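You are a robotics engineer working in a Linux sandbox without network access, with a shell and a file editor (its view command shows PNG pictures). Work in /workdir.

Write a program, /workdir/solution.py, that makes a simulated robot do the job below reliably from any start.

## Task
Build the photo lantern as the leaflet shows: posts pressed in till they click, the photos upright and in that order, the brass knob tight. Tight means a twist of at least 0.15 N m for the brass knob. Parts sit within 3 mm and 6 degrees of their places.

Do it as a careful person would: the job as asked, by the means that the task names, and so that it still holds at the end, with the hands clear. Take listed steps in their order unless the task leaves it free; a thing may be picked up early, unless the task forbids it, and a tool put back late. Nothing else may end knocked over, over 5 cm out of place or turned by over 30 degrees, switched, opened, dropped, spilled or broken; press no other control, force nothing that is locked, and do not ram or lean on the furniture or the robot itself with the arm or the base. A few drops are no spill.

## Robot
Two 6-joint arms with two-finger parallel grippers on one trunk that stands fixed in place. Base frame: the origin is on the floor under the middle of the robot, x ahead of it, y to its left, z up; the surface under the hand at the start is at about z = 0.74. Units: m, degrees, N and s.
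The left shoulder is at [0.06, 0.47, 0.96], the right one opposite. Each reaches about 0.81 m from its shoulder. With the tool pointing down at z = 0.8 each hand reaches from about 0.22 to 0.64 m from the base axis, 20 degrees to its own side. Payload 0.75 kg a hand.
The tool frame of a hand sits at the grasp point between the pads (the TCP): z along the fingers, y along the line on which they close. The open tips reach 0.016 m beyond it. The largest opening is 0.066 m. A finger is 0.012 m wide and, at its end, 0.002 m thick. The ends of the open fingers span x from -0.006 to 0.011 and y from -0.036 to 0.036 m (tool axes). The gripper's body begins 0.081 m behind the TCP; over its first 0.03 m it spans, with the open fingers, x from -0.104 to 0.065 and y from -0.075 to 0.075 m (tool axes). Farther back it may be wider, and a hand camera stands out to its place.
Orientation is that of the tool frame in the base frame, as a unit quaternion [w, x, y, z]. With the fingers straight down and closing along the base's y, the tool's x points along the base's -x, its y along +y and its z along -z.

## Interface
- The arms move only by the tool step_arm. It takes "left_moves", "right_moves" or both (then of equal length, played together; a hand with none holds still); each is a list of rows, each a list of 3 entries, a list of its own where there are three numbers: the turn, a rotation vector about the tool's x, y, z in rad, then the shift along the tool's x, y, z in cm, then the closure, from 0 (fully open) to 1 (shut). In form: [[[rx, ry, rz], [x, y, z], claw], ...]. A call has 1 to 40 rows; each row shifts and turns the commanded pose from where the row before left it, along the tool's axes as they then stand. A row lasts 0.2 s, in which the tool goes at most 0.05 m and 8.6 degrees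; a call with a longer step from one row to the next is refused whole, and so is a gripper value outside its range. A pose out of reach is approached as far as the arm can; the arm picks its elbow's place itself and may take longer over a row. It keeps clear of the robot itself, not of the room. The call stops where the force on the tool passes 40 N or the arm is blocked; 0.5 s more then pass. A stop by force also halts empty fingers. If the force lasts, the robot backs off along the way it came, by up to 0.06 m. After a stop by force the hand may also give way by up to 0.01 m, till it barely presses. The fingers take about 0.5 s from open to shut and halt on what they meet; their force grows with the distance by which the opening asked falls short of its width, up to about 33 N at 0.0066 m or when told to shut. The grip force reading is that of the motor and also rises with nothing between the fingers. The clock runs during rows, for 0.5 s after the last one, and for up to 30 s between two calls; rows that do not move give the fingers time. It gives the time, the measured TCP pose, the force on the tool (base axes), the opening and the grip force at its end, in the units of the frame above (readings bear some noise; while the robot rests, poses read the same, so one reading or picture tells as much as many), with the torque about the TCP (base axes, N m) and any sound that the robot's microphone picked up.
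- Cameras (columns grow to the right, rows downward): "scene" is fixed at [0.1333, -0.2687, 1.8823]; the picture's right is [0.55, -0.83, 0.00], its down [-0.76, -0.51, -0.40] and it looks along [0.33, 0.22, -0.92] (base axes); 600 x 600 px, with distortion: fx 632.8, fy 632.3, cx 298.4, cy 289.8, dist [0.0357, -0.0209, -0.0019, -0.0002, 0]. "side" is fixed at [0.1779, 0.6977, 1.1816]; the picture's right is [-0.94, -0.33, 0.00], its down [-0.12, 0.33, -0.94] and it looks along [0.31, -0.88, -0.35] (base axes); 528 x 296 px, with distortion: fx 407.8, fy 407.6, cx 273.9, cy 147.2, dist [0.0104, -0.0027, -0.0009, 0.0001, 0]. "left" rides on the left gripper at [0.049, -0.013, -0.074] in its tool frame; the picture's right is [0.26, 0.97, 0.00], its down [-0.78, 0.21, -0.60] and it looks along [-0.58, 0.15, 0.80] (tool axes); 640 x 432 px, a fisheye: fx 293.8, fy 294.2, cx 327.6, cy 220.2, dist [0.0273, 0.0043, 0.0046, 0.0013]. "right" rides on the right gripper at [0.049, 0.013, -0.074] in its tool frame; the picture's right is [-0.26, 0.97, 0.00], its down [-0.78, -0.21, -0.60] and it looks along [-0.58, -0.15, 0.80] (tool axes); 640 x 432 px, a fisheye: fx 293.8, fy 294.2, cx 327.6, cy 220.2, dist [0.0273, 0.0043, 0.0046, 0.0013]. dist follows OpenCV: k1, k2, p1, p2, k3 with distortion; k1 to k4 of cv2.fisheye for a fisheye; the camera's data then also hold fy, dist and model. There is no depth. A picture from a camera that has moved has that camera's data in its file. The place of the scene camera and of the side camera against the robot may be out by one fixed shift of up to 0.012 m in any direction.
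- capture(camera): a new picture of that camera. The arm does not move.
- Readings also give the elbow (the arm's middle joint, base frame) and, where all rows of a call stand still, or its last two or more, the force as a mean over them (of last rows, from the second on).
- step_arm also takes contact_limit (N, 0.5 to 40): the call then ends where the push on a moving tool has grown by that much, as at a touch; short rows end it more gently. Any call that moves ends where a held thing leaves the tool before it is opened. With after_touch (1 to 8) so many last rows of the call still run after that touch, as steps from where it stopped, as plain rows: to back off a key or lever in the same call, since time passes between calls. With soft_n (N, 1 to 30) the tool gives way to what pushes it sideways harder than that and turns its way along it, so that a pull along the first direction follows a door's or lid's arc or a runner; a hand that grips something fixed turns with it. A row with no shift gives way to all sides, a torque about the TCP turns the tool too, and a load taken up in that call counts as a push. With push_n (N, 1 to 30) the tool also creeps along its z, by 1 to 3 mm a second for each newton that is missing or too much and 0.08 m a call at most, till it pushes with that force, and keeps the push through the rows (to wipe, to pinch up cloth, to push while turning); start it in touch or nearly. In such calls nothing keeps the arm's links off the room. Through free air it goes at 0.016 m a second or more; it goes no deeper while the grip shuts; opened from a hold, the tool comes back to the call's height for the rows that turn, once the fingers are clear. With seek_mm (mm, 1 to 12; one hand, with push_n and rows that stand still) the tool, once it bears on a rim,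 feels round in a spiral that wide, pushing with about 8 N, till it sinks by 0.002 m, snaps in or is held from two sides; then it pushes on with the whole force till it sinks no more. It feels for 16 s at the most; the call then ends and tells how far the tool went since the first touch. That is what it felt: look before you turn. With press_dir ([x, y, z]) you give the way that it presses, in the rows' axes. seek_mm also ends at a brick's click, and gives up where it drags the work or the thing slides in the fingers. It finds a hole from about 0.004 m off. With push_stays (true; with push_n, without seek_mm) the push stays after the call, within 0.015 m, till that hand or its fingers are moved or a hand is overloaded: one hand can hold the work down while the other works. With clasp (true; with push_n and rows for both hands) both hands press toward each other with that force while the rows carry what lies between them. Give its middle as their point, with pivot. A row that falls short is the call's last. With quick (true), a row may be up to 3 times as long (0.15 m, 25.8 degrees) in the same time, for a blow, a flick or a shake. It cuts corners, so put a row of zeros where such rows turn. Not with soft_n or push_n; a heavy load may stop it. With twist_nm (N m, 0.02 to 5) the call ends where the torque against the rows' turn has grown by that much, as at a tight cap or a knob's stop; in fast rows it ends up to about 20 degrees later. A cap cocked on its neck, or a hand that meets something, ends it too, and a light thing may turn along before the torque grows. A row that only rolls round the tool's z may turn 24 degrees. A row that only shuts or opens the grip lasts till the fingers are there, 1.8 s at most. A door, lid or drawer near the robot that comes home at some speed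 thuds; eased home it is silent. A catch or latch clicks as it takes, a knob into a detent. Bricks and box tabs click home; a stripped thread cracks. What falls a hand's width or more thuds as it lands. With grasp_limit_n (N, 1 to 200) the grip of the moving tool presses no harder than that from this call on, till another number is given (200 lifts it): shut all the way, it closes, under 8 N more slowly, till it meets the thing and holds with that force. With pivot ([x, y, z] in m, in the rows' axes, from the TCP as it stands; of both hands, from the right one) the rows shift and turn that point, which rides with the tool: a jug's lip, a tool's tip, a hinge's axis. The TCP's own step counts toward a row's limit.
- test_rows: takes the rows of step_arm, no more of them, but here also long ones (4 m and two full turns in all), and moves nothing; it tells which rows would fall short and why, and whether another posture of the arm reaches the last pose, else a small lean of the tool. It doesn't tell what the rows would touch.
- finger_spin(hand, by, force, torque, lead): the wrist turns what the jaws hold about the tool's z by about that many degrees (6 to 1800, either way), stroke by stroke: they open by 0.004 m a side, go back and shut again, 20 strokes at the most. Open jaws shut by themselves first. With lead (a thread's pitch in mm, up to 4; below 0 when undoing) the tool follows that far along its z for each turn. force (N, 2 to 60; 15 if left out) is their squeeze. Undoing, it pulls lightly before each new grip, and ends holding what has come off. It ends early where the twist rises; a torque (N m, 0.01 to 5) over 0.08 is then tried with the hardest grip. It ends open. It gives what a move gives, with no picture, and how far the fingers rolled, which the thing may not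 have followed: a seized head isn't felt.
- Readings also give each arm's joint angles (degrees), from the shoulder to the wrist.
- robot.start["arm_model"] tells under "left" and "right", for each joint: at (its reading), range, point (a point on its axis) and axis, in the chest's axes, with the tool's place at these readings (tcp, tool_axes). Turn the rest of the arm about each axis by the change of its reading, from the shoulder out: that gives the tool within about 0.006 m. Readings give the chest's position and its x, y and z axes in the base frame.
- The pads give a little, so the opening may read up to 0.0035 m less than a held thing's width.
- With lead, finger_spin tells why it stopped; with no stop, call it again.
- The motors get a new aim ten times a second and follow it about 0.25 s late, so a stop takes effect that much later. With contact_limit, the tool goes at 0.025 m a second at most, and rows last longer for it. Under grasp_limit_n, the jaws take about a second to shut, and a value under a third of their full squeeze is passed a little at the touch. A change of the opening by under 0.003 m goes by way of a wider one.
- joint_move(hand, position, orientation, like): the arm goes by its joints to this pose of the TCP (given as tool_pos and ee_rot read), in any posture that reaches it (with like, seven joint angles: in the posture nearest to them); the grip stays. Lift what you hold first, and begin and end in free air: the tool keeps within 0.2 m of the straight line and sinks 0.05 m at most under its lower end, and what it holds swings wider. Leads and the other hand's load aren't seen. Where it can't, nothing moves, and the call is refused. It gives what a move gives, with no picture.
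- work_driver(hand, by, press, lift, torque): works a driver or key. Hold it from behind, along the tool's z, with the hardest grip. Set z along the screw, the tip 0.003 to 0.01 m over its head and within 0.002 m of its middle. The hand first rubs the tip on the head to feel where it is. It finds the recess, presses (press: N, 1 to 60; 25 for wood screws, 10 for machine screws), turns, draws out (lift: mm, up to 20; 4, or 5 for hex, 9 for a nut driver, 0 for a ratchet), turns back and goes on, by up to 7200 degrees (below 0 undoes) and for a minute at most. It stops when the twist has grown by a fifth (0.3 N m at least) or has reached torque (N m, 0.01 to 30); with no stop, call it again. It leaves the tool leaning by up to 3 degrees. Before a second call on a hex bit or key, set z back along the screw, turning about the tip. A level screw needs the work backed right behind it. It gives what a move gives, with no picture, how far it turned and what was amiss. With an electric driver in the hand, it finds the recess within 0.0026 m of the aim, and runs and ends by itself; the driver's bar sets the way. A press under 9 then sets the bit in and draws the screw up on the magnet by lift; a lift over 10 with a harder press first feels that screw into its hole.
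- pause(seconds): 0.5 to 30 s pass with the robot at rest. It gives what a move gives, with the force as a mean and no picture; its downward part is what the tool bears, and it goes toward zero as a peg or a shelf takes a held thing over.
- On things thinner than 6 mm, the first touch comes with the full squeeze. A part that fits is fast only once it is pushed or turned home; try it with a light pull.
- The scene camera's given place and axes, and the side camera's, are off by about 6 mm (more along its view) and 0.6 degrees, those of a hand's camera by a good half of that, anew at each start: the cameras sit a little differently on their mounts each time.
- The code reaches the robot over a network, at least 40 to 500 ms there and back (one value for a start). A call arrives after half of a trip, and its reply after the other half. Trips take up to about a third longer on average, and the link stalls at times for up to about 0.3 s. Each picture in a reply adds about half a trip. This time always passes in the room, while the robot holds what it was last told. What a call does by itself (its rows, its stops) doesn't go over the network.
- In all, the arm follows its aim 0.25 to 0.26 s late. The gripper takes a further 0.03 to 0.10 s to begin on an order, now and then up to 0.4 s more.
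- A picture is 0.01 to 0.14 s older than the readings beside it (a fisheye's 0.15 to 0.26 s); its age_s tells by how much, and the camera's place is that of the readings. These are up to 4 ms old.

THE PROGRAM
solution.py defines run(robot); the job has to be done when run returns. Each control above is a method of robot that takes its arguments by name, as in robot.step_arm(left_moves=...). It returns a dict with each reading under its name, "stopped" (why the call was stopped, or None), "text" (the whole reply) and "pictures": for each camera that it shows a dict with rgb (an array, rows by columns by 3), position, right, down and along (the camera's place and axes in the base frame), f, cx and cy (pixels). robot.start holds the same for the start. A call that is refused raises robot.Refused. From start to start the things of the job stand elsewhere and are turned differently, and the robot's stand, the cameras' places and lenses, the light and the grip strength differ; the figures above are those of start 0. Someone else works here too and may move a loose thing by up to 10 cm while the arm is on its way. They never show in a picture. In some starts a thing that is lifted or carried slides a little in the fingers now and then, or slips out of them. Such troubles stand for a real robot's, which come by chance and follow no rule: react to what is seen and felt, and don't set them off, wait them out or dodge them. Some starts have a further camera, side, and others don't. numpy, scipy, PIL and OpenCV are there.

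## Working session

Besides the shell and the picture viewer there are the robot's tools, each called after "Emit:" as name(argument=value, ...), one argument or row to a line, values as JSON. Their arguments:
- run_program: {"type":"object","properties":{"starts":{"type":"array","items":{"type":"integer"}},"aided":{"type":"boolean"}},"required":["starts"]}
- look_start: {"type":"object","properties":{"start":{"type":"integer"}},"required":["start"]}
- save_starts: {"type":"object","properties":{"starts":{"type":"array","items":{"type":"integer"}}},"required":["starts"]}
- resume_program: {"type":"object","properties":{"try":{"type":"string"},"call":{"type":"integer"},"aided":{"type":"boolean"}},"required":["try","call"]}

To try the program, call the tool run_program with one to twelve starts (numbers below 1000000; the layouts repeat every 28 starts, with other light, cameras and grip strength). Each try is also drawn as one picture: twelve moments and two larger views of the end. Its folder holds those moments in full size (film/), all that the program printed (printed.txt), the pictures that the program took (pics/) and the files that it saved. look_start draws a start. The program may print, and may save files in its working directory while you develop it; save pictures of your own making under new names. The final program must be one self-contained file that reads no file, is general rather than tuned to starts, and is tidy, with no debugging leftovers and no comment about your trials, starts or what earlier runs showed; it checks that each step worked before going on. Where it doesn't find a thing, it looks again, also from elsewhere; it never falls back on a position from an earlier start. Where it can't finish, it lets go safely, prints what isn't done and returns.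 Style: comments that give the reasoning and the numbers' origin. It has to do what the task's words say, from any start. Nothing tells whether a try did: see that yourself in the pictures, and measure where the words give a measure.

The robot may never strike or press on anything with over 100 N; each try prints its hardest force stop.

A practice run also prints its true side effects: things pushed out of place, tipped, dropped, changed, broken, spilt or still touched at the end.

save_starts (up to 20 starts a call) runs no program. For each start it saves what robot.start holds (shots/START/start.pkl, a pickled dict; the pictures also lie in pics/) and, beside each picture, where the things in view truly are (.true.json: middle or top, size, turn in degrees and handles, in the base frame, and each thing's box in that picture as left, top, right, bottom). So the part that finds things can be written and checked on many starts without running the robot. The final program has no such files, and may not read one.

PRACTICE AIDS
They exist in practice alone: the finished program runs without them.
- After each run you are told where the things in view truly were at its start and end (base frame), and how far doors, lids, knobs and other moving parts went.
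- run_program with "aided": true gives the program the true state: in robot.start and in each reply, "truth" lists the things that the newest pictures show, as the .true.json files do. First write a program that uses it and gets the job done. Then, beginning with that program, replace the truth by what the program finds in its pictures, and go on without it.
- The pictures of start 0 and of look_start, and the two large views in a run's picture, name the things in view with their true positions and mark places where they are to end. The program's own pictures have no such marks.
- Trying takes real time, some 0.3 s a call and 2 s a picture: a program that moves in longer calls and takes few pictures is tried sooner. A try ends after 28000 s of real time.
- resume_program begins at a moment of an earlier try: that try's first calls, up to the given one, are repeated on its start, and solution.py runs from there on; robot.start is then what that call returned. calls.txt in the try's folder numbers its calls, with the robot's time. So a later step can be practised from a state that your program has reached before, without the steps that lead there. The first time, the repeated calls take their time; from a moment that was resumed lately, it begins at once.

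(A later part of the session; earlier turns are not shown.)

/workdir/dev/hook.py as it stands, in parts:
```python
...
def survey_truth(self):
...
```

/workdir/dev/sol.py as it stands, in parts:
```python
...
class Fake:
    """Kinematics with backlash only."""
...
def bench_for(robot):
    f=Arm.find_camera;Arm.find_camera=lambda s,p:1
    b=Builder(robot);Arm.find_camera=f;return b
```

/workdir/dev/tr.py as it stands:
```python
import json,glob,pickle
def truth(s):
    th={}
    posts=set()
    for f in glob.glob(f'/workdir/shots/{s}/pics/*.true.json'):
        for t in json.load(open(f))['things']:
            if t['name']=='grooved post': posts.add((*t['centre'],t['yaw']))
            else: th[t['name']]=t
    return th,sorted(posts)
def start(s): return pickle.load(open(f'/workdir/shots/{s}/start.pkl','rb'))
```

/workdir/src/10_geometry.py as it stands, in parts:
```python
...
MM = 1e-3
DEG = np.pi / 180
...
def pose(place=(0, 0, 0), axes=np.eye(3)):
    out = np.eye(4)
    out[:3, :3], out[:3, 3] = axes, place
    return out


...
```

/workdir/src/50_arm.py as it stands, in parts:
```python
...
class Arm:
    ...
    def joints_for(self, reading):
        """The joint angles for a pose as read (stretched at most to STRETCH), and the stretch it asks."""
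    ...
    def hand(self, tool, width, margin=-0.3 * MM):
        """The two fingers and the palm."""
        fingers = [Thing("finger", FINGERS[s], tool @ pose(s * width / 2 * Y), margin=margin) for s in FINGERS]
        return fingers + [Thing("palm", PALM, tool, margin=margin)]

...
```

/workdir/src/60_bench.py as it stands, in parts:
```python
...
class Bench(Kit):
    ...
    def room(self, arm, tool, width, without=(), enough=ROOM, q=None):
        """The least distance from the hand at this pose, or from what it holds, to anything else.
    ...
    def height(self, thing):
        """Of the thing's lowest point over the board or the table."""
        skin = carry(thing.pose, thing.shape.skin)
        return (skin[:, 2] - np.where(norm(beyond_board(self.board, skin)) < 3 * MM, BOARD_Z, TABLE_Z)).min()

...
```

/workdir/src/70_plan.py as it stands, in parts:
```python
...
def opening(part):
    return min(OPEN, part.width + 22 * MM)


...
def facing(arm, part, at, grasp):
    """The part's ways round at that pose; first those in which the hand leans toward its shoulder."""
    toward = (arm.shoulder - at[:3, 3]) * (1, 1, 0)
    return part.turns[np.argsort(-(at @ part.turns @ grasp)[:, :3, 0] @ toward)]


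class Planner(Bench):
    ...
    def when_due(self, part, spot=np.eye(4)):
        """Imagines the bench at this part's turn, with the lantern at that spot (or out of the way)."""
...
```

```bash
cd /workdir/dev && export OMP_NUM_THREADS=1; python3 - <<'EOF'
from sol import *
for n,name,j in((18,'votive',5),(27,'cowl',5),(27,'cowl',4),(27,'cowl',6)):
    r=Fake(n);b=bench_for(r);survey_truth(b);p=getattr(b,name);a=b.right;h=p.holds[j]
    with b.when_due(p):
      for w in facing(a,p,p.pose,h.tool)[:2]:
        t=p.pose@w@h.tool
        print(n,j,[(a.joints_for(x)[0]/DEG).round() for x in (t,t@pose(-.05*Z))],round(a.joints_for(t)[1],3),[round(b.height(m)/MM,1) for m in a.hand(t,opening(p))],b.room(a,t,opening(p),(p,)))
EOF
```

```text
18 5 [array([ 40.,  65.,  53.,  56.,   5., -59.]), array([  39.,   53.,   72.,  134.,    7., -137.])] 0.567 [np.float64(34.0), np.float64(34.0), np.float64(29.1)] 0.024643154179817314
18 5 [array([ 45.,  66.,  50., -69.,  14.,  76.]), array([  46.,   53.,   70., -102.,   14.,  110.])] 0.571 [np.float64(34.0), np.float64(34.0), np.float64(29.1)] 0.0224032124826824
27 5 [array([ 41.,  64.,  53., -17.,  16.,  21.]), array([ 42.,  52.,  70., -28.,  11.,  32.])] 0.566 [np.float64(1.8), np.float64(1.8), np.float64(17.3)] 0.009157422933018189
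27 5 [array([ 37.,  65.,  52.,  31.,  19., -38.]), array([ 36.,  53.,  69.,  44.,  15., -52.])] 0.568 [np.float64(1.8), np.float64(1.8), np.float64(17.3)] 0.00964641376459782
27 4 [array([41., 68., 41., -7., 32., 11.]), array([41., 55., 59., -9., 26., 13.])] 0.586 [np.float64(1.8), np.float64(1.8), np.float64(30.5)] 0.01766345596979999
27 4 [array([ 38.,  69.,  39.,  14.,  34., -22.]), array([ 37.,  55.,  58.,  18.,  28., -26.])] 0.588 [np.float64(1.8), np.float64(1.8), np.float64(30.5)] 0.01669736241052127
27 6 [array([ 41.,  63.,  60., -66.,   6.,  69.]), array([  42.,   52.,   77., -123.,    7.,  127.])] 0.552 [np.float64(1.8), np.float64(1.8), np.float64(5.4)] 4.0259945137757075e-05
27 6 [array([ 37.,  63.,  59.,  72.,  11., -79.]), array([  36.,   52.,   76.,  102.,   12., -110.])] 0.555 [np.float64(1.8), np.float64(1.8), np.float64(5.4)] 0.00018305725045416818
```

```bash
cd /workdir && ls && wc -l src/* dev/* && cat build.py
```

```text
build.py
dev
pics
runs
shots
solution.py
src
start0
tmp
    87 src/10_geometry.py
   163 src/20_shape.py
   178 src/30_parts.py
   100 src/35_kit.py
   310 src/40_vision.py
   174 src/45_finder.py
   251 src/50_arm.py
   215 src/60_bench.py
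   232 src/70_plan.py
   351 src/80_steps.py
    18 dev/an1.py
    18 dev/an2.py
    49 dev/ba.py
    36 dev/bot1.py
    36 dev/calf.py
    18 dev/cam0.py
    31 dev/dry.py
     4 dev/dryall.sh
     4 dev/ed.py
    17 dev/errm.py
   121 dev/hook.py
    22 dev/kin0.py
    59 dev/l0.py
    17 dev/lay.py
    10 dev/lf.py
    25 dev/lf2.py
    37 dev/lib0.py
    38 dev/loc.py
    10 dev/map.py
    23 dev/mont.py
    64 dev/parts_p.py
    16 dev/plot.py
    24 dev/resume.py
    14 dev/sb.py
    33 dev/sc.py
    17 dev/sf.py
    28 dev/sh.py
    17 dev/show.py
    45 dev/sol.py
    12 dev/sw.py
    17 dev/t1.py
     8 dev/t2.py
     6 dev/t3.py
     8 dev/tk.py
    10 dev/tr.py
    16 dev/v0.py
  2989 total
import glob,sys,re
s=''.join(open(f).read() for f in sorted(glob.glob('/workdir/src/*.py')))
mode=sys.argv[1] if len(sys.argv)>1 else 'final'
if mode!='final':
    s+='\n\nAIDED = %s\n'%(mode=='aided')+open('/workdir/dev/hook.py').read()+''.join(open(f).read() for f in sys.argv[2:])
else:
    s=re.sub(r'(?m)^ *(note|note_fit|state)\(.*\n','',s)
    s=s.replace('ok = arm.settle','arm.settle').replace('reply = arm.glide','arm.glide')
open('/workdir/solution.py','w').write(s)
print(len(s.split('\n')),'lines')
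```

```bash
cd /workdir && cat src/80_steps*
```

```text
# ---------------------------------------------------------------------------
# Handling parts
# ---------------------------------------------------------------------------

TOUCH = 22  # N; above what the joints' friction shows in the force reading
# Where to aim when a part doesn't go in: at the seen place first, then round it by about the error of sight.
AIMS = [np.zeros(3)] * 3 + [MM * point for radius in (0.8, 1.4) for point in ring(radius, 0, sides=5)]


class Handler(Planner):
    def reach_for(self, part, arm, grasp, width):
        """Brings the open fingers round the part, looking at it on the way."""
        self.park(self.other(arm))
        before = [other.lost for other in self.parts]
        self.travel(arm, part.pose @ grasp @ pose(-part.approach * Z), width)
        self.look(arm, part.carrier or part)
        if part is self.base and before != [other.lost for other in self.parts]:
            raise Trouble("something has been moved, perhaps into the base's way")
        arm.settle(part.pose @ grasp @ pose(-part.approach * Z), TIP, 2 * MM, 5 * MM, 2 * DEG, 4)
        arm.glide(shifted(part.pose @ grasp, 3 * MM * Z), contact_limit=TOUCH)
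        self.look(arm, part.carrier or part)
        arm.settle(part.pose @ grasp, TIP, 0.8 * MM, 1 * MM)

    @staticmethod
    def close_on(part, arm):
        arm.set_width(0)
        note("   width", arm.width)
        if not arm.grips(part):
            part.lost = not part.carrier
            raise Trouble(f"the fingers didn't close on the {part.name}")

    def take(self, part, arm, grasp):
        note("TAKE", part.name, arm and (arm.side, round(180 - tilt_of(grasp) / DEG)), self.robot.n)
        self.reach_for(part, arm, grasp, opening(part))
        self.close_on(part, arm)
        arm.load, arm.grip, arm.clicked = part, inverse(arm.tool) @ part.pose, False
        part.cov = spread(1, 1.5)  # closing fingers shift it a little
        if norm(self.off_seat(part)[:2]) > 20 * MM:
            part.source = part.pose

    def lift(self, arm):
        """Draws the held part straight out of its hole, slot or seat."""
        part = arm.load
        out = part.pose[:3, 2] if tilt_of(part.pose) < 5 * DEG else Z
        arm.glide(shifted(arm.tool, self.lift_for(part) * out), 5 * MM)
        self.look(arm)

    @staticmethod
    def sink(arm, place, to, step, lag):
        """Lowers the held part to a height over a place, unless it stays behind by lag. Returns the height reached.

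        The soft arm presses with about 1.5 N for each millimetre of lag.
        """
        asked = height = arm.load.pose[2, 3] - place[2, 3]
        while height > to and height - asked < lag and not (arm.clicked and arm.load.name == "post"):
            asked = min(asked, height) - np.clip(height - to, 3 * MM, step)
            reply = arm.glide(shifted(place, asked * Z) @ inverse(arm.grip), 6 * MM, free=False)
            height = arm.load.pose[2, 3] - place[2, 3]
            state("sink %.1f" % (asked / MM), arm, place, reply)
        return height

    def bring(self, arm, goal, entry, clear):
        """Carries the held part over its goal (a stand-in) and feels it in. Returns how far it may drop."""
        part = arm.load
        cost, way, drop = self.best_end(arm, part, inverse(arm.grip), goal.pose, clear)
        note("BRING", part.name, round(cost, 2), drop)
        if cost == np.inf:
            raise Trouble(f"the {part.name} can't be brought there as it is held")
        goal.own = goal.own @ way

        def over(height, aside=0):
            """The tool's pose for that height, and the part's foot in the tool's frame."""
            return shifted(goal.pose, height * Z + aside) @ inverse(arm.grip), carry(arm.grip, part.shape.box[0][2] * Z)

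        self.travel(arm, over(clear)[0])
        self.look(arm, goal.carrier)
        if arm.strain(over(entry)[0]) == np.inf:
            raise Trouble(f"the {part.name} has turned in the fingers")
        arm.settle(*over(clear), 2 * MM, 5 * MM, 2 * DEG, 6)
        for aside in AIMS:
            arm.glide(over(entry + 4 * MM, aside)[0], 5 * MM)
            if not entry:
                return drop
            self.look(arm, goal.carrier)
            ok = arm.settle(*over(entry + 2 * MM, aside), 0.5 * MM, 1 * MM, 0.6 * DEG)
            state("settled %s" % ok, arm, goal.pose)
            if part is self.knob:  # its thread carries it till it is turned
                return drop
            if self.sink(arm, shifted(goal.pose, aside), entry - 3 * MM, 4 * MM, 4 * MM) < entry - 2 * MM:
                return drop
        raise Trouble(f"the {part.name} doesn't go in")

    @staticmethod
    def release(part, arm):
        arm.load = None
        arm.relax()
        arm.set_width(part.width + LOOSE)
        arm.glide(arm.tool @ pose(-part.approach * Z))

    def put_down(self, arm, place):
        """On the board or table, or back into the rack or a stand."""
        part = arm.load
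        slotted = part not in self.strewn and tilt_of(place) < 10 * DEG
        goal = part.at(place)
        self.bring(arm, goal, TENON * MM * slotted, LIFT)
        if self.sink(arm, goal.pose, -6 * MM, 4 * MM, 3 * MM) > 4 * MM:
            raise Trouble(f"something is under the {part.name}")
        arm.load, part.pose = None, pose((*part.pose[:2, 3], place[2, 3]), goal.pose[:3, :3])
        part.cov = loosely(place) / 4 + part.stir
        self.release(part, arm)
        self.look(arm, part)

    def put_aside(self, part, path):
        """Moves the part to a handier place, off the base's path. Returns whether there is one."""
        place = self.best_place(part, path)
        if place is not None:
            note("MOVE", part.name, (part.pose[:3, 3] / MM).round(), (place[:3, 3] / MM).round())
            arm, grasp = self.choose(part, self.takes(part) + self.ends(part, place))
            self.take(part, arm, grasp)
            self.lift(arm)
            self.put_down(arm, place)
        return place is not None

    def free_hands(self):
        """After trouble: puts back what a hand still holds, and takes the hands out from between things."""
        for arm in self.arms:
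            arm.call("pause", seconds=0.5)
            part = arm.load
            if part and part is not self.base:
                if arm.grips(part):
                    self.lift(arm)
                    self.put_down(arm, part.source)
                    continue
                # It has slipped out. If it didn't fall back or into its seat, it has to be searched for.
                arm.load, part.lost = None, True
                part.pose = min(part.source, self.base.pose @ part.seat, key=lambda at: norm(gap(at, part.pose)[:3]))
            if arm.claw == 1:
                arm.load = None
                arm.set_width(arm.width + LOOSE)
            if self.room(arm, arm.tool, arm.width, q=arm.q) < 15 * MM:
                arm.glide(arm.tool @ pose(-45 * MM * Z))
        self.level_base()

    def level_base(self):
        if not self.base.lost:
            self.base.pose = upright(*self.base.pose[:2, 3], BOARD_Z, yaw_of(self.base.pose))
            self.base.cov = loosely(self.base.pose) / 16


# ---------------------------------------------------------------------------
# The leaflet's steps
# ---------------------------------------------------------------------------

ROLL = 140 * DEG   # the wrist rolls this far either way in a stroke on the knob
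PITCH = 1 * MM     # of the stud's thread
TIGHT = 0.25       # N m as read: the 0.15 asked for, the wrist's friction of 0.04, and a margin
ATTEMPTS = 6


class Builder(Handler):
    def place_base(self):
        """Slides the base, which is too heavy to carry by one side, to where both hands can work on it."""
        path, blockers = self.plan_slide()
        for part in blockers:
            if not self.put_aside(part, path):
                raise Trouble(f"the {part.name} is in the base's way")
        if norm(gap(path[-1], path[0])) > MM:
            self.slide(path)
        cost, first_side = self.photo_cost(self.base.pose, self.takes_when_due(self.photos))
        if cost == np.inf:
            raise Trouble("the base isn't within reach of both hands")
        # The corners farthest from the arm come first, so that the hand never reaches over a post.
        arm = min(self.arms, key=lambda arm: norm(arm.shoulder - self.posts[0].middle))
        corners = np.array(square(CORNER, BASE_TOP)) * MM
        self.give_seats(corners[np.argsort(-norm(carry(self.base.pose, corners) - arm.shoulder))], first_side)
        for part in self.strewn:  # a part close to the base may be out of reach once the lantern has grown
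            with self.when_due(part, self.base.pose):
                later, ends = self.takes(part), self.ends(part)
            if min(routes(later, ends)) > routes(self.takes(part), ends)[1] + 1:
                self.put_aside(part, [self.base.pose])

    def slide(self, path):
        arm, grasp = self.sliding_grasp(path)
        self.take(self.base, arm, grasp)
        arm.glide(path[len(path) // 2] @ inverse(arm.grip), 5 * MM, free=False)
        lead, most = np.zeros(6), np.array([20 * MM, 20 * MM, 0, 0, 0, 8 * DEG])
        for _ in range(4):  # the soft arm trails its command under the drag, so the command has to lead
            arm.glide(nudged(path[-1], lead) @ inverse(arm.grip), 5 * MM, rest=1, free=False)
            self.base.cov = loosely(path[-1]) / 2 + STANDING
            self.look(arm)
            miss = gap(path[-1], self.base.pose)
            note("   slid", miss[:3] / MM, miss[3:] / DEG, arm.force)
            if norm(miss[:2]) < 4 * MM and abs(miss[5]) < 2 * DEG:
                break
            lead = np.clip(lead + miss, -most, most)
        arm.load = None
        self.level_base()
        self.release(self.base, arm)
        self.look(arm, self.base)

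    def fit(self, part):
        takes, ends = self.takes(part), self.ends(part)
        for _ in range(2 * (part in self.strewn)):
            if np.argmin(routes(takes, ends)) and self.put_aside(part, [self.base.pose]):
                takes = self.takes(part)
        arm, grasp = self.choose(part, takes + ends)
        note("PART", part.name, round((takes + ends).min(), 2))
        self.take(part, arm, grasp)
        self.lift(arm)
        goal = part.at(part.seat)
        goal.carrier = self.base
        drop = self.bring(arm, goal, part.entry, part.clear)
        if part in self.posts:
            self.press_home(arm, goal)
        elif part is self.knob:
            self.start_thread(arm, goal)
        else:
            self.set_in(arm, goal, drop)

    def build_in(self, part, height=0.0):
        for arm in self.arms:
            arm.load = None
        part.carrier, part.own, part.lost = self.base, shifted(part.seat, height * Z), False

    def press_home(self, arm, goal):
        post = arm.load
        self.sink(arm, goal.pose, -5 * MM, 15 * MM, 14 * MM)
        if not arm.clicked:
            raise Trouble("the post didn't click")
        self.build_in(post)
        self.release(post, arm)

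    def set_in(self, arm, goal, drop):
        """Lowers the part till it rests, and sees that it is home, before and after letting go."""
        part = arm.load
        for lag in (4 * MM, 7 * MM, 10 * MM):
            self.sink(arm, goal.pose, drop or -4 * MM, 15 * MM, lag)
            arm.relax()
            self.look(arm, self.base)
            if self.off_seat(part)[2] < drop + 2.5 * MM:
                break
        else:
            raise Trouble(f"the {part.name} sticks")
        arm.load, part.pose, part.cov = None, goal.pose, spread((1, 1, 1 + drop / MM / 2), 1)
        self.release(part, arm)
        self.look(arm, part)
        top = part.shape.box[1][2] * Z  # what the camera sees best
        off = carry(part.pose, top) - carry(goal.pose, top)
        note("RELEASED", off / MM, round(tilt_of(part.pose) / DEG, 1))
        if norm(off[:2]) > 3.5 * MM or off[2] > 2.5 * MM or tilt_of(part.pose) > 3.5 * DEG:
            raise Trouble(f"the {part.name} isn't in its seat")
        self.build_in(part)

    # -- The knob. The fingertips are 4 mm off the tool's axis, so the hand circles round the stud as it rolls.

    def rolled(self, arm, grasp, roll, press=0.0):
        """The tool's pose at the knob with the wrist at that roll."""
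        at = shifted(self.knob.pose, -press * Z)
        return at @ upright(0, 0, 0, arm.solve(at @ grasp)[0][5] - roll) @ grasp

    def roll_to(self, arm, grasp, end, press=0.0, **options):
        rolls = np.linspace(arm.q[5], end, int(abs(end - arm.q[5]) / (8 * DEG)) + 2)[1:]
        arm.play([arm.solve(self.rolled(arm, grasp, roll, press))[0] for roll in rolls], free=not press, **options)

    def stroke(self, arm, grasp):
        """Turns the knob clockwise as far as the wrist goes. Returns whether it has come tight."""
        start, snug = arm.q[5], False
        try:
            self.roll_to(arm, grasp, ROLL, 1.5 * MM, twist_nm=0.11)
        except Trouble as stop:
            snug = "torque grew" in str(stop)
            if not snug:
                raise
        height = self.off_seat(self.knob)[2] - PITCH * (arm.q[5] - start) / (2 * np.pi)
        self.build_in(self.knob, max(height, 0))
        note("   #%d stroke" % self.robot.n, round(height / MM, 1), round(arm.q[5] / DEG), snug, arm.torque, arm.force)
        twists = [0, 0]
        # Once snug, the twist grows by about 0.004 N m a degree.
        while snug and min(twists[-2:]) < TIGHT - 0.01 and len(twists) < 18 and arm.q[5] < ROLL + 20 * DEG:
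            self.roll_to(arm, grasp, arm.q[5] + 5 * DEG, 0.5 * MM, rest=3)
            twists.append(arm.torque[2])
        note("   twists", twists[2:], round(arm.q[5] / DEG))
        return min(twists[-2:]) >= TIGHT - 0.01

    def start_thread(self, arm, goal):
        """Sets the knob on the stud with the wrist wound back, so that the thread has caught when the fingers open."""
        knob, grasp = self.knob, inverse(arm.grip)
        self.roll_to(arm, grasp, -ROLL)
        self.look(arm, self.base)
        place, grasp = upright(*goal.pose[:3, 3], yaw_of(knob.pose)), inverse(arm.grip)
        ok = arm.settle(shifted(place, (knob.entry + 2 * MM) * Z) @ grasp, arm.grip[:3, 3], 0.5 * MM, 1 * MM, 0.6 * DEG, 16)
        state("settled %s" % ok, arm, place)
        self.sink(arm, place, knob.entry / 2, 4 * MM, 3 * MM)
        self.build_in(knob, knob.entry)
        self.stroke(arm, grasp)
        self.release(knob, arm)

    def tighten(self):
        knob, grasp, width = self.knob, self.knob.holds[0].tool, self.knob.width + 12 * MM
        arm, _ = self.choose(knob, self.ends(knob))
        self.reach_for(knob, arm, inverse(knob.pose) @ self.rolled(arm, grasp, -ROLL), width)
        for _ in range(12):  # its 6 mm of thread take eight strokes
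            self.close_on(knob, arm)
            self.tight = self.stroke(arm, grasp)
            if self.tight:
                return self.release(knob, arm)
            arm.relax()
            arm.set_width(width)
            self.roll_to(arm, grasp, -ROLL)
            self.look(arm, self.base)
            arm.settle(self.rolled(arm, grasp, -ROLL), TIP, 1 * MM, 1.5 * MM, tries=4)
        raise Trouble("the knob doesn't come tight")

    # -- The whole job

    def persist(self, name, step, done):
        """Tries a step till it is done. Each new try begins with empty hands and a search for what is lost."""
        for attempt in range(ATTEMPTS):
            try:
                if attempt:
                    self.free_hands()
                if step != self.survey and any(part.lost for part in self.parts):
                    self.search()
                if not done():
                    step()
                return True
            except (Trouble, self.robot.Refused) as trouble:
                note("TROUBLE", self.robot.n, name, trouble)
                print(f"{name}: {trouble}")
        return False

    def build(self):
        self.tight = False
        steps = [("find the kit", self.survey, bool), ("bring the base within reach", self.place_base, bool)]
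        steps += [(f"fit the {part.name}", functools.partial(self.fit, part), lambda part=part: part.carrier)
                  for part in self.parts[1:]]
        steps.append(("tighten the knob", self.tighten, lambda: self.tight))
        while steps and self.persist(*steps[0]):
            steps.pop(0)
        if steps:
            with contextlib.suppress(Trouble):
                self.free_hands()
        for arm in self.arms:
            self.park(arm)
        print("Not done: " + ", ".join(name for name, *_ in steps) if steps else "The lantern is built.")


def run(robot):
    Builder(robot).build()
```

```bash
cd /workdir && cat src/50_arm.py src/60_bench.py
```

```text
# ---------------------------------------------------------------------------
# One arm: its kinematics, its joints' friction, and how far it truly is from its readings
# ---------------------------------------------------------------------------

# Links (m) and the upper arm's bend, from robot.start["arm_model"].
UPPER_ARM, FOREARM, HAND, BEND = 0.3059, 0.300, 0.1997, 11.23 * DEG
STRETCH = 0.603  # shoulder to wrist at most, which leaves the elbow bent by 11 degrees
# The joints' ranges less a margin. The wrist stays bent, so that its two rolls never line up.
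LOWEST = np.array([-120, -85, 20, -150, 10, -168]) * DEG
HIGHEST = np.array([120, 66, 165, 150, 120, 168]) * DEG
# A joint moves only once its command leads it by the sag plus or minus its friction
# (measured by sweeping each joint to and fro).
SAG = np.array([0, -1.33, -0.4, 0, -0.15, 0]) * DEG
FRICTION = np.array([0.13, 1.0, 0.5, 0.2, 0.27, 0.2]) * DEG
SCATTER = np.array([0.1, 0.15, 0.2, 0.2, 0.2, 0.2]) * DEG  # of where a joint lands, from move to move
OPEN = 0.066
MARGINAL = 10  # the cost of what can only just be done; ordinary costs are about 1
LOCAL = slice(-6, None)  # the error terms that hold only near the present posture


class Trouble(Exception):
    """A step didn't go as planned."""


class Arm:
    def __init__(self, robot, side):
        self.robot, self.side = robot, side
        start = robot.start
        self.shoulder = np.add(start["chest position"], start["arm_model"][side]["point"][1])
        self.signs = np.array([-1, 1, 1, -1, 1, -1] if side == "left" else [1] * 6)
        self.claw, self.clicked = 0.0, False
        self.load = self.grip = None  # the thing in the fingers and its pose in the tool's frame
        self.friction = FRICTION
        count = self.error_terms(HIGHEST).shape[1]
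        self.errors, self.doubt = np.zeros(count), np.eye(count)
        self.read(start)
        self.aim = self.q + SAG  # the joint angles of the commanded pose, as far as they are known
        self.looked_from = self.q
        self.mount = inverse(self.reading) @ camera_pose(start["pictures"][side])

    # -- Kinematics

    def chain(self, q):
        """The poses of upper arm, forearm and tool, and the tool's Jacobian."""
        waist = turn(q[0] * Z)
        upper = pose(self.shoulder, waist @ turn((q[1] + BEND) * Y))
        fore = pose(carry(upper, UPPER_ARM * Z), waist @ turn((q[1] + q[2]) * Y))
        wrist, rolled = carry(fore, FOREARM * Z), fore[:3, :3] @ turn(q[3] * Z)
        axes = rolled @ turn(q[4] * Y) @ turn(q[5] * Z)
        tool = pose(wrist + HAND * axes[:, 2], axes)
        about = np.array([Z, waist[:, 1], waist[:, 1], fore[:3, 2], rolled[:, 1], axes[:, 2]])
        levers = tool[:3, 3] - np.array([self.shoulder, self.shoulder, fore[:3, 3], wrist, wrist, wrist])
        return upper, fore, tool, np.c_[np.cross(about, levers), about].T

    def joints_for(self, reading):
        """The joint angles for a pose as read (stretched at most to STRETCH), and the stretch it asks."""
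        to = carry(reading, -HAND * Z) - self.shoulder
        length = np.clip(norm(to), 0.1, STRETCH)
        elbow = np.arccos((length ** 2 - UPPER_ARM ** 2 - FOREARM ** 2) / (2 * UPPER_ARM * FOREARM))
        shoulder = np.arccos(to[2] / norm(to)) - np.arctan2(FOREARM * np.sin(elbow), UPPER_ARM + FOREARM * np.cos(elbow))
        waist = np.arctan2(to[1], to[0])
        rest = (turn(waist * Z) @ turn((shoulder + elbow) * Y)).T @ reading[:3, :3]
        return np.array([waist, shoulder - BEND, elbow + BEND, np.arctan2(rest[1, 2], rest[0, 2]),
                         tilt_of(rest), np.arctan2(rest[2, 1], -rest[2, 0])]), norm(to)

    def error_terms(self, q):
        """How each unknown error, at its usual size, takes the true tool away from the read one."""
        _, _, tool, jacobian = self.chain(q)
        zeros = jacobian * np.array([0.7, 0.7, 0.7, 2.5, 2.5, 2.5]) * DEG    # the joints' zero marks
        bending = -jacobian[:, 1:5] * jacobian[2, 1:5] * 2 * DEG             # links that give under their weight
        hand = both(tool[:3, :3]) @ spread(5, 1) ** 0.5                      # the hand on its flange
        stand = np.c_[np.eye(6)[:, :3] * (13 * MM, 13 * MM, 2 * MM),         # the shoulder against the board
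                      np.r_[np.cross(Z, tool[:3, 3] - 0.45 * X), Z] * 0.7 * DEG]
        return np.c_[zeros, bending, hand, stand, spread(0.7, 0.15) ** 0.5]

    def tool_at(self, q):
        return nudged(self.chain(q)[2], self.error_terms(q) @ self.errors)

    def solve(self, tool, rounds=3):
        """The joint angles that truly put the tool at that pose, and the stretch it asks."""
        q, stretch = self.joints_for(tool)
        for _ in range(rounds):
            q, stretch = self.joints_for(nudged(tool, -self.error_terms(q) @ self.errors))
        return q, stretch

    def strain(self, tool):
        """How awkward a pose is: about 1 near a limit, MARGINAL at it, infinite beyond."""
        if self.joints_for(tool)[1] > STRETCH + 0.05:
            return np.inf
        q, stretch = self.solve(tool, 1)
        spare = np.minimum(q - LOWEST, HIGHEST - q)[[1, 3, 4, 5]].min()
        if stretch > STRETCH + MM or spare < -DEG:
            return np.inf
        return (max(0, stretch - STRETCH + 0.035) / 0.03) ** 2 + max(0, 1 - spare / (20 * DEG)) ** 2 \
            + 0.04 * (q[3] ** 2 + q[5] ** 2) + MARGINAL * (stretch > STRETCH - 6 * MM or spare < 3 * DEG)

    def hand(self, tool, width, margin=-0.3 * MM):
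        """The two fingers and the palm."""
        fingers = [Thing("finger", FINGERS[s], tool @ pose(s * width / 2 * Y), margin=margin) for s in FINGERS]
        return fingers + [Thing("palm", PALM, tool, margin=margin)]

    def links(self, q):
        return [Thing("link", LINK, at) for at in self.chain(q)[:2]]

    def body(self, margin=0.0):
        return self.hand(self.tool, self.width, margin) + self.links(self.q)

    # -- What the readings and the camera tell

    def read(self, reply):
        def value(name):
            return np.array(reply[f"{self.side}_{name}"])

        self.width, self.force, self.torque = float(value("width")), value("contact_force"), value("torque")
        self.reading = pose(value("tool_pos"), Rotation.from_quat(np.roll(value("ee_rot"), -1)).as_matrix())
        # The joints read to 0.1 degrees, which is 1 mm at the hand; the pose fills in the rest.
        q = value("joint angles")[[0, 1, 3, 4, 5, 6]] * self.signs * DEG
        _, _, tool, jacobian = self.chain(q)
        weighted = jacobian.T @ np.linalg.inv(spread(0.04, 0.04))
        self.q = q + np.linalg.solve(weighted @ jacobian + np.eye(6) / (0.1 * DEG) ** 2, weighted @ gap(self.reading, tool))
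        self.follow()

    def follow(self):
        self.tool = self.tool_at(self.q)
        if self.load:
            now = self.tool @ self.grip
            self.load.cov = turned_cov(self.load.cov, now[:3, :3] @ self.load.pose[:3, :3].T)
            self.load.pose = now

    def grips(self, part):
        """Whether the opening fits the part; the pads give by about 1 mm."""
        return abs(self.width + MM - part.width) < min(0.4 * part.width, 4 * MM)

    def snap(self):
        """A view from the hand's camera, and the covariance of the tool's pose in it."""
        self.call("pause", seconds=0.5)  # a picture is up to 0.26 s old
        picture = self.robot.capture(camera=self.side)["pictures"][self.side]
        fading = np.ones(len(self.errors))
        fading[LOCAL] = 0.9 * np.exp(-norm(self.q - self.looked_from) / (25 * DEG))
        self.errors = self.errors * fading
        self.doubt = self.doubt * np.outer(fading, fading) + np.diag(1 - fading ** 2)
        self.looked_from = self.q
        self.follow()
        return View(picture, self.tool, self.mount), self.tool_cov()

    def tool_cov(self):
        terms = self.error_terms(self.q)
        return terms @ self.doubt @ terms.T

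    def unsure(self):
        """About how far the tool may be from where it is thought to be."""
        return np.trace(self.tool_cov()[:3, :3]) ** 0.5

    def forget(self):
        self.doubt = 0.75 * self.doubt + 0.25 * np.eye(len(self.doubt))

    def learn(self, tool, cov):
        """A Kalman update of the errors, from the tool's pose and covariance after a fit."""
        before = self.tool_cov()
        gain = self.doubt @ self.error_terms(self.q).T @ np.linalg.inv(before)
        as_read = self.chain(self.q)[2]
        self.errors = self.errors + gain @ (gap(tool, as_read) - gap(self.tool, as_read))
        self.doubt = self.doubt + gain @ (cov - before) @ gain.T
        self.follow()

    def find_camera(self, picture):
        """The camera sits a few millimetres off its stated place: the fingers' edges tell where."""
        view = View(picture, np.eye(4), self.mount)
        fit = view.find_self(self.hand(np.eye(4), self.width)[:2], spread(3.4, 0.25))
        self.mount = view.camera
        return fit.share()

    # -- Moving

    def call(self, name, **arguments):
        reply = getattr(self.robot, name)(**arguments)
        self.read(reply)
        self.clicked = self.clicked or "snap" in reply["text"].partition("heard")[2]
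        return reply

    def play(self, path, rest=0, free=True, **options):
        """Goes through joint angles, with each joint's command led past its friction.

        In free air, a joint that ends off its goal shows that its lead was misjudged.
        In touch (free is False) it is being held back, and nothing is learnt from it.
        """
        rows, goal, sense = [], self.q, np.zeros(6)
        now = self.chain(self.aim)[2]
        for q in path:
            moves = abs(q - goal) > 0.02 * DEG
            sense, goal = np.where(moves, np.sign(q - goal), sense), np.where(moves, q, goal)
            self.aim = goal + SAG + sense * self.friction
            before, now = now, self.chain(self.aim)[2]
            rows += rows_for(inverse(before) @ now, self.claw)
        rows += rows_for(np.eye(4), self.claw) * rest
        for first in range(0, len(rows), 40):
            reply = self.call("step_arm", **{self.side + "_moves": rows[first:first + 40]}, **options)
            if reply["stopped"] or "out of reach" in reply["text"]:
                self.aim = self.q + SAG
                raise Trouble(reply["stopped"] or "out of reach")
        if free and len(path):
            # A miss within the scatter of a single move is mostly chance, so only a part of it counts.
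            miss = goal - self.q
            chance = np.clip(miss, -2 * SCATTER, 2 * SCATTER)
            self.aim = self.aim - miss + 0.6 * chance
            self.friction = np.clip(self.friction + 0.08 * sense * chance, FRICTION / 2, FRICTION * 2)
        return reply

    def glide(self, tool, step=8 * MM, **options):
        """Along a straight line, easing in and out."""
        change = gap(tool, self.tool)
        shares = eased(max(norm(change[:3]), 0.15 * norm(change[3:])) / step)
        return self.play([self.solve(nudged(self.tool, share * change))[0] for share in shares], **options)

    def settle(self, tool, point=np.zeros(3), sideways=0.6 * MM, height=1.5 * MM, angle=0.8 * DEG, tries=8):
        """Small steps, till the point (in the tool's frame) is where that pose of the tool puts it.

        Each joint that moves adds its scatter, so those that are nearly right are left alone.
        """
        for _ in range(tries):
            miss = gap(tool @ pose(point), self.tool @ pose(point))
            if norm(miss[:2]) < sideways and abs(miss[2]) < height and norm(miss[3:]) < angle:
                return True
            step = self.solve(shifted(tool, -Z * miss[2] * (abs(miss[2]) < 0.7 * height)))[0] - self.q
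            self.play([self.q + np.clip(step, -3 * DEG, 3 * DEG)])
        return False

    def relax(self):
        """Brings the command back to where the hand is, so that it presses on nothing."""
        self.play([self.q], free=False)

    def set_width(self, width):
        self.claw = float(np.clip(1 - width / OPEN, 0, 1))
        self.play([], rest=2)


def rows_for(step, claw):
    """Rows for step_arm that make this step, each within a row's limits of 0.05 m and 8.6 degrees."""
    about = turn_vector(step[:3, :3])
    count = int(max(norm(step[:3, 3]) / 0.048, norm(about) / (8.3 * DEG))) + 1
    return [[(about / count).tolist(), (turn(-about * i / count) @ step[:3, 3] * 100 / count).tolist(), claw]
            for i in range(count)]


def eased(steps):
    """Shares of a way that is so many full steps long, with shorter steps at both ends."""
    count = int(np.ceil(steps + min(steps, 2)))
    speed = np.minimum(np.minimum(np.arange(count), np.arange(count)[::-1]) + 1, 3)
    return np.cumsum(speed) / speed.sum() if count else np.ones(1)


# ---------------------------------------------------------------------------
# The bench: where everything is, and free ways between things
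# ---------------------------------------------------------------------------

ROOM = 25 * MM      # kept free round a travelling hand; the soft arm strays about half as far
LIFT = 28 * MM      # twice the depth of the rack and the stands
PARK = 0.32, 0.70, 1.03  # beside the shoulder, out of the scene camera's sight of the board
LOOKOUTS = (0.30, 0.40, 1.03), (0.28, 0.12, 1.05), (0.46, 0.30, 1.05)  # y counts toward the arm's own side


class Bench(Kit):
    def __init__(self, robot):
        super().__init__()
        self.robot = robot
        self.arms = self.right, self.left = Arm(robot, "right"), Arm(robot, "left")
        self.scene = camera_pose(robot.start["pictures"]["scene"])
        for arm in self.arms:
            arm.find_camera(robot.start["pictures"][arm.side])

    def other(self, arm):
        return self.left if arm is self.right else self.right

    def resting(self):
        return [part for part in self.parts if part not in (self.left.load, self.right.load)]

    def group(self, part):
        return [part, *(other for other in self.parts if other.carrier is part)]

    # -- Seeing

    def look(self, arm, wanted=None):
        """Takes a picture with this hand, and brings the hand's pose and the parts' up to date.

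        A part that isn't where it was is marked as lost. The wanted one has to be there.
        """
        view, cov = arm.snap()
        view.riders = arm.hand(np.eye(4), arm.width, 1.2 * MM)[:2]
        blinds = self.other(arm).body(3 * MM)
        things = [self.board, *(part for part in self.resting() if not (part.carrier or part).lost)]
        if arm.load:
            self.check_grip(view, arm, things)
        if arm.unsure() > 2.5 * MM:
            view.find_self(things, cov, blinds)
        priors = {part: (part.pose, part.cov + part.stir) for part in things[1:] if not part.carrier}
        fit = view.fit(things, {view: (arm.tool, cov), **priors}, blinds, (8, 4, 3))
        note_fit(fit)
        if max(fit.share(), fit.share(self.board) - 0.05) < SEEN:
            for part, (at, _) in priors.items():
                part.pose, part.lost = at, part is wanted
            arm.forget()
            raise Trouble(f"the {arm.side} hand's picture doesn't show what it should")
        arm.learn(view.anchor, fit.cov[view])
        for part, (at, _) in priors.items():
            group, found = self.group(part), fit
            shown = sum(fit.shown[thing] for thing in group)
            if part is wanted or (shown > 40 and fit.share(*group) < 0.4):
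                others = [thing for thing in things if thing not in group] + blinds
                found = view.track(group, part.stir, loosely(part.pose), others)
                part.lost = found.share() < part.faint
                note_fit(found, part)
            if part.lost:
                part.pose = at
            elif shown > 8:
                part.cov = found.cov[part]
        if wanted and wanted.lost:
            raise Trouble(f"the {wanted.name} isn't where it was")
        return view

    @staticmethod
    def check_grip(view, arm, things):
        """Finds the held part in the fingers. It can slide along their pads, and swing between them."""
        load, axes = arm.load, arm.tool[:3, :3]
        swing = np.r_[np.cross(axes[:, 1], load.pose[:3, 3] - carry(arm.tool, TIP)), axes[:, 1]]
        slips = np.c_[both(axes)[:, [0, 2]] * 3 * MM, swing * 4 * DEG]
        found = view.track([load], spread(0.3, 0.15), slips @ slips.T + spread(0.5, 0.5), things)
        note_fit(found, load)
        if found.share() > load.faint:
            load.cov, arm.grip = found.cov[load], inverse(arm.tool) @ load.pose
        load.pose = arm.tool @ arm.grip
        view.riders.append(load.at(arm.grip, 2 * MM))

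    def scene_view(self):
        for arm in self.arms:
            self.park(arm)
        return View(self.robot.capture(camera="scene")["pictures"]["scene"], self.scene)

    def views(self, scene):
        """One view of the table after another: the scene camera's, then the hands' from several places."""
        yield scene or self.scene_view()
        for place, arm in itertools.product(LOOKOUTS, self.arms):
            if not arm.load:
                if place is not LOOKOUTS[0]:
                    self.park(self.other(arm))
                self.park(arm, place)
                with contextlib.suppress(Trouble):
                    yield self.look(arm)

    def search(self, scene=None):
        """Looks for all lost parts, from as many places as it takes. Returns the views."""
        found = {part: (0.0, None) for part in (self.base, *self.posts, *self.photos, *self.strewn) if part.lost}

        def accept(part, least):
            if part.lost and found[part][0] > least:
                part.pose, part.lost = found[part][1], False
                part.cov = loosely(part.pose) / 4 + part.stir

        views = []
        for view in self.views(scene):
            views.append(view)
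            for part in [part for part in found if part.lost]:
                others = [self.leaflet, *(other for other in self.parts if not (other.carrier or other).lost)]
                if len(self.group(part)) > 1:
                    now = find_lantern(view, self.group(part), [self.board, *others])
                else:
                    now = find_part(view, part, self.board, others, [part.pose])
                note("   found", part.name, round(now[0], 2), now[1] is not None and (now[1][:3, 3] / MM).round())
                found[part] = max(found[part], now, key=lambda both: both[0])
                accept(part, part.faint + 0.07)
            if not any(part.lost for part in found) and all(arm.unsure() < 20 * MM for arm in self.arms):
                break
        for part in found:  # a doubtful find is tested from close by before the hand closes
            accept(part, 0.2)
        return views

    def survey(self):
        """Finds the board, which sets the frame for everything else, and then the parts."""
        stands = [pose(np.array(place) * MM) for place in RACK_PLACES]
        stands += [pose(np.array(place) * MM, turn(-3 * DEG * Y)) for place in STAND_PLACES]  # photos lean a little
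        standing = self.posts + self.photos
        for part, at in zip(standing, stands):
            part.carrier, part.own, part.lost = self.board, at, False
        view = self.scene_view()
        blinds = self.left.body(10 * MM) + self.right.body(10 * MM)
        if find_board(view, self.board, standing, blinds) < 0.25:
            self.board.pose = np.eye(4)
            raise Trouble("the project board isn't in sight")
        self.scene = view.anchor
        find_leaflet(view, self.leaflet, self.board, standing + blinds)
        for part in standing:
            part.carrier, part.own = None, part.pose
            part.cov = spread((0.4, 0.4, 0.2), 1) if part in self.posts else spread((0.5, 1, 0.2), (0.2, 1, 0.5))
        name_photos(self.search(view), self.photos, self.board, self.parts)

    # -- Moving

    def room(self, arm, tool, width, without=(), enough=ROOM, q=None):
        """The least distance from the hand at this pose, or from what it holds, to anything else.

        With the joint angles q, the forearm, the other arm and the board's top count too.
        """
        movers = arm.hand(tool, width) + ([arm.load.at(tool @ arm.grip)] if arm.load not in (None, *without) else [])
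        obstacles = [thing for thing in (self.board, self.leaflet, *self.resting()) if thing not in without]
        least = enough
        if q is not None:
            other = self.other(arm)
            movers.append(arm.links(q)[1])
            obstacles += other.body() + ([other.load] if other.load else [])
            least = min(least, *(carry(m.pose, m.shape.skin)[:, 2].min() - BOARD_Z for m in movers))
        for mover, obstacle in itertools.product(movers, obstacles):
            least = mover.distance(obstacle, least) if least > 0 else least
        return least

    def height(self, thing):
        """Of the thing's lowest point over the board or the table."""
        skin = carry(thing.pose, thing.shape.skin)
        return (skin[:, 2] - np.where(norm(beyond_board(self.board, skin)) < 3 * MM, BOARD_Z, TABLE_Z)).min()

    def travel(self, arm, tool, width=None):
        """Takes the hand to a pose, as high over the table as it must."""
        wide = arm.width if width is None else max(arm.width, width)
        ends = [arm.tool, tool]
        rooms = [self.room(arm, end, wide, q=arm.solve(end)[0]) for end in ends]
        best = -np.inf, None
        for rise, back in ((None, 0), (0, 0), (0.04, 0), (0.08, 0), (0.04, 0.08), (0.13, 0), (0.08, 0.16),
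                           (0.13, 0.08), (0.2, 0.05), (0.27, 0.1)):
            stations = [arm.q]
            for end in ends if rise is not None else ():
                inward = (arm.shoulder - end[:3, 3]) * (1, 1, 0)
                lift = max(ends[0][2, 3], ends[1][2, 3]) + rise - end[2, 3]
                over = shifted(end, lift * Z + back * inward / norm(inward))
                stations.append(np.clip(arm.solve(over)[0], LOWEST, HIGHEST))
            path = self.through(arm, stations + [arm.solve(tool)[0]])
            spare = 0.0
            for q in path:
                at = arm.tool_at(q)
                wanted = min(ROOM, *(r - 2 * MM + 0.15 * norm(at[:3, 3] - end[:3, 3]) for r, end in zip(rooms, ends)))
                spare = min(spare, self.room(arm, at, wide, enough=max(wanted, MM), q=q) - wanted)
                if spare < best[0]:
                    break
            if spare > best[0]:
                best = spare, path
            if spare >= 0:
                break
        note("   travel", arm.side, rise, back, round(best[0], 4), len(best[1]), np.round(rooms, 3))
        if best[0] < -ROOM / 2:
            raise Trouble("no free way")
        if width is not None:
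            arm.claw = 1 - width / OPEN
        arm.play(best[1], rest=1)

    @staticmethod
    def through(arm, stations):
        """Rows' joint angles through the stations: 30 mm or 7 degrees a row."""
        fine = np.concatenate([np.linspace(a, b, 8) for a, b in zip(stations, stations[1:])])
        tools = [arm.chain(q)[2] for q in fine]
        steps = np.array([gap(a, b) for a, b in zip(tools[1:], tools)])
        way = np.cumsum(np.r_[0, np.maximum(norm(steps[:, :3]) / 0.03, norm(steps[:, 3:]) / (7 * DEG))])
        return np.array([np.interp(eased(way[-1]) * way[-1], way, joint) for joint in fine.T]).T

    def park(self, arm, place=PARK):
        aside = pose(np.multiply(place, (1, np.sign(arm.shoulder[1]), 1)), DOWN)
        if norm(gap(aside, arm.tool)[:3]) > 0.05:
            self.travel(arm, aside)
```

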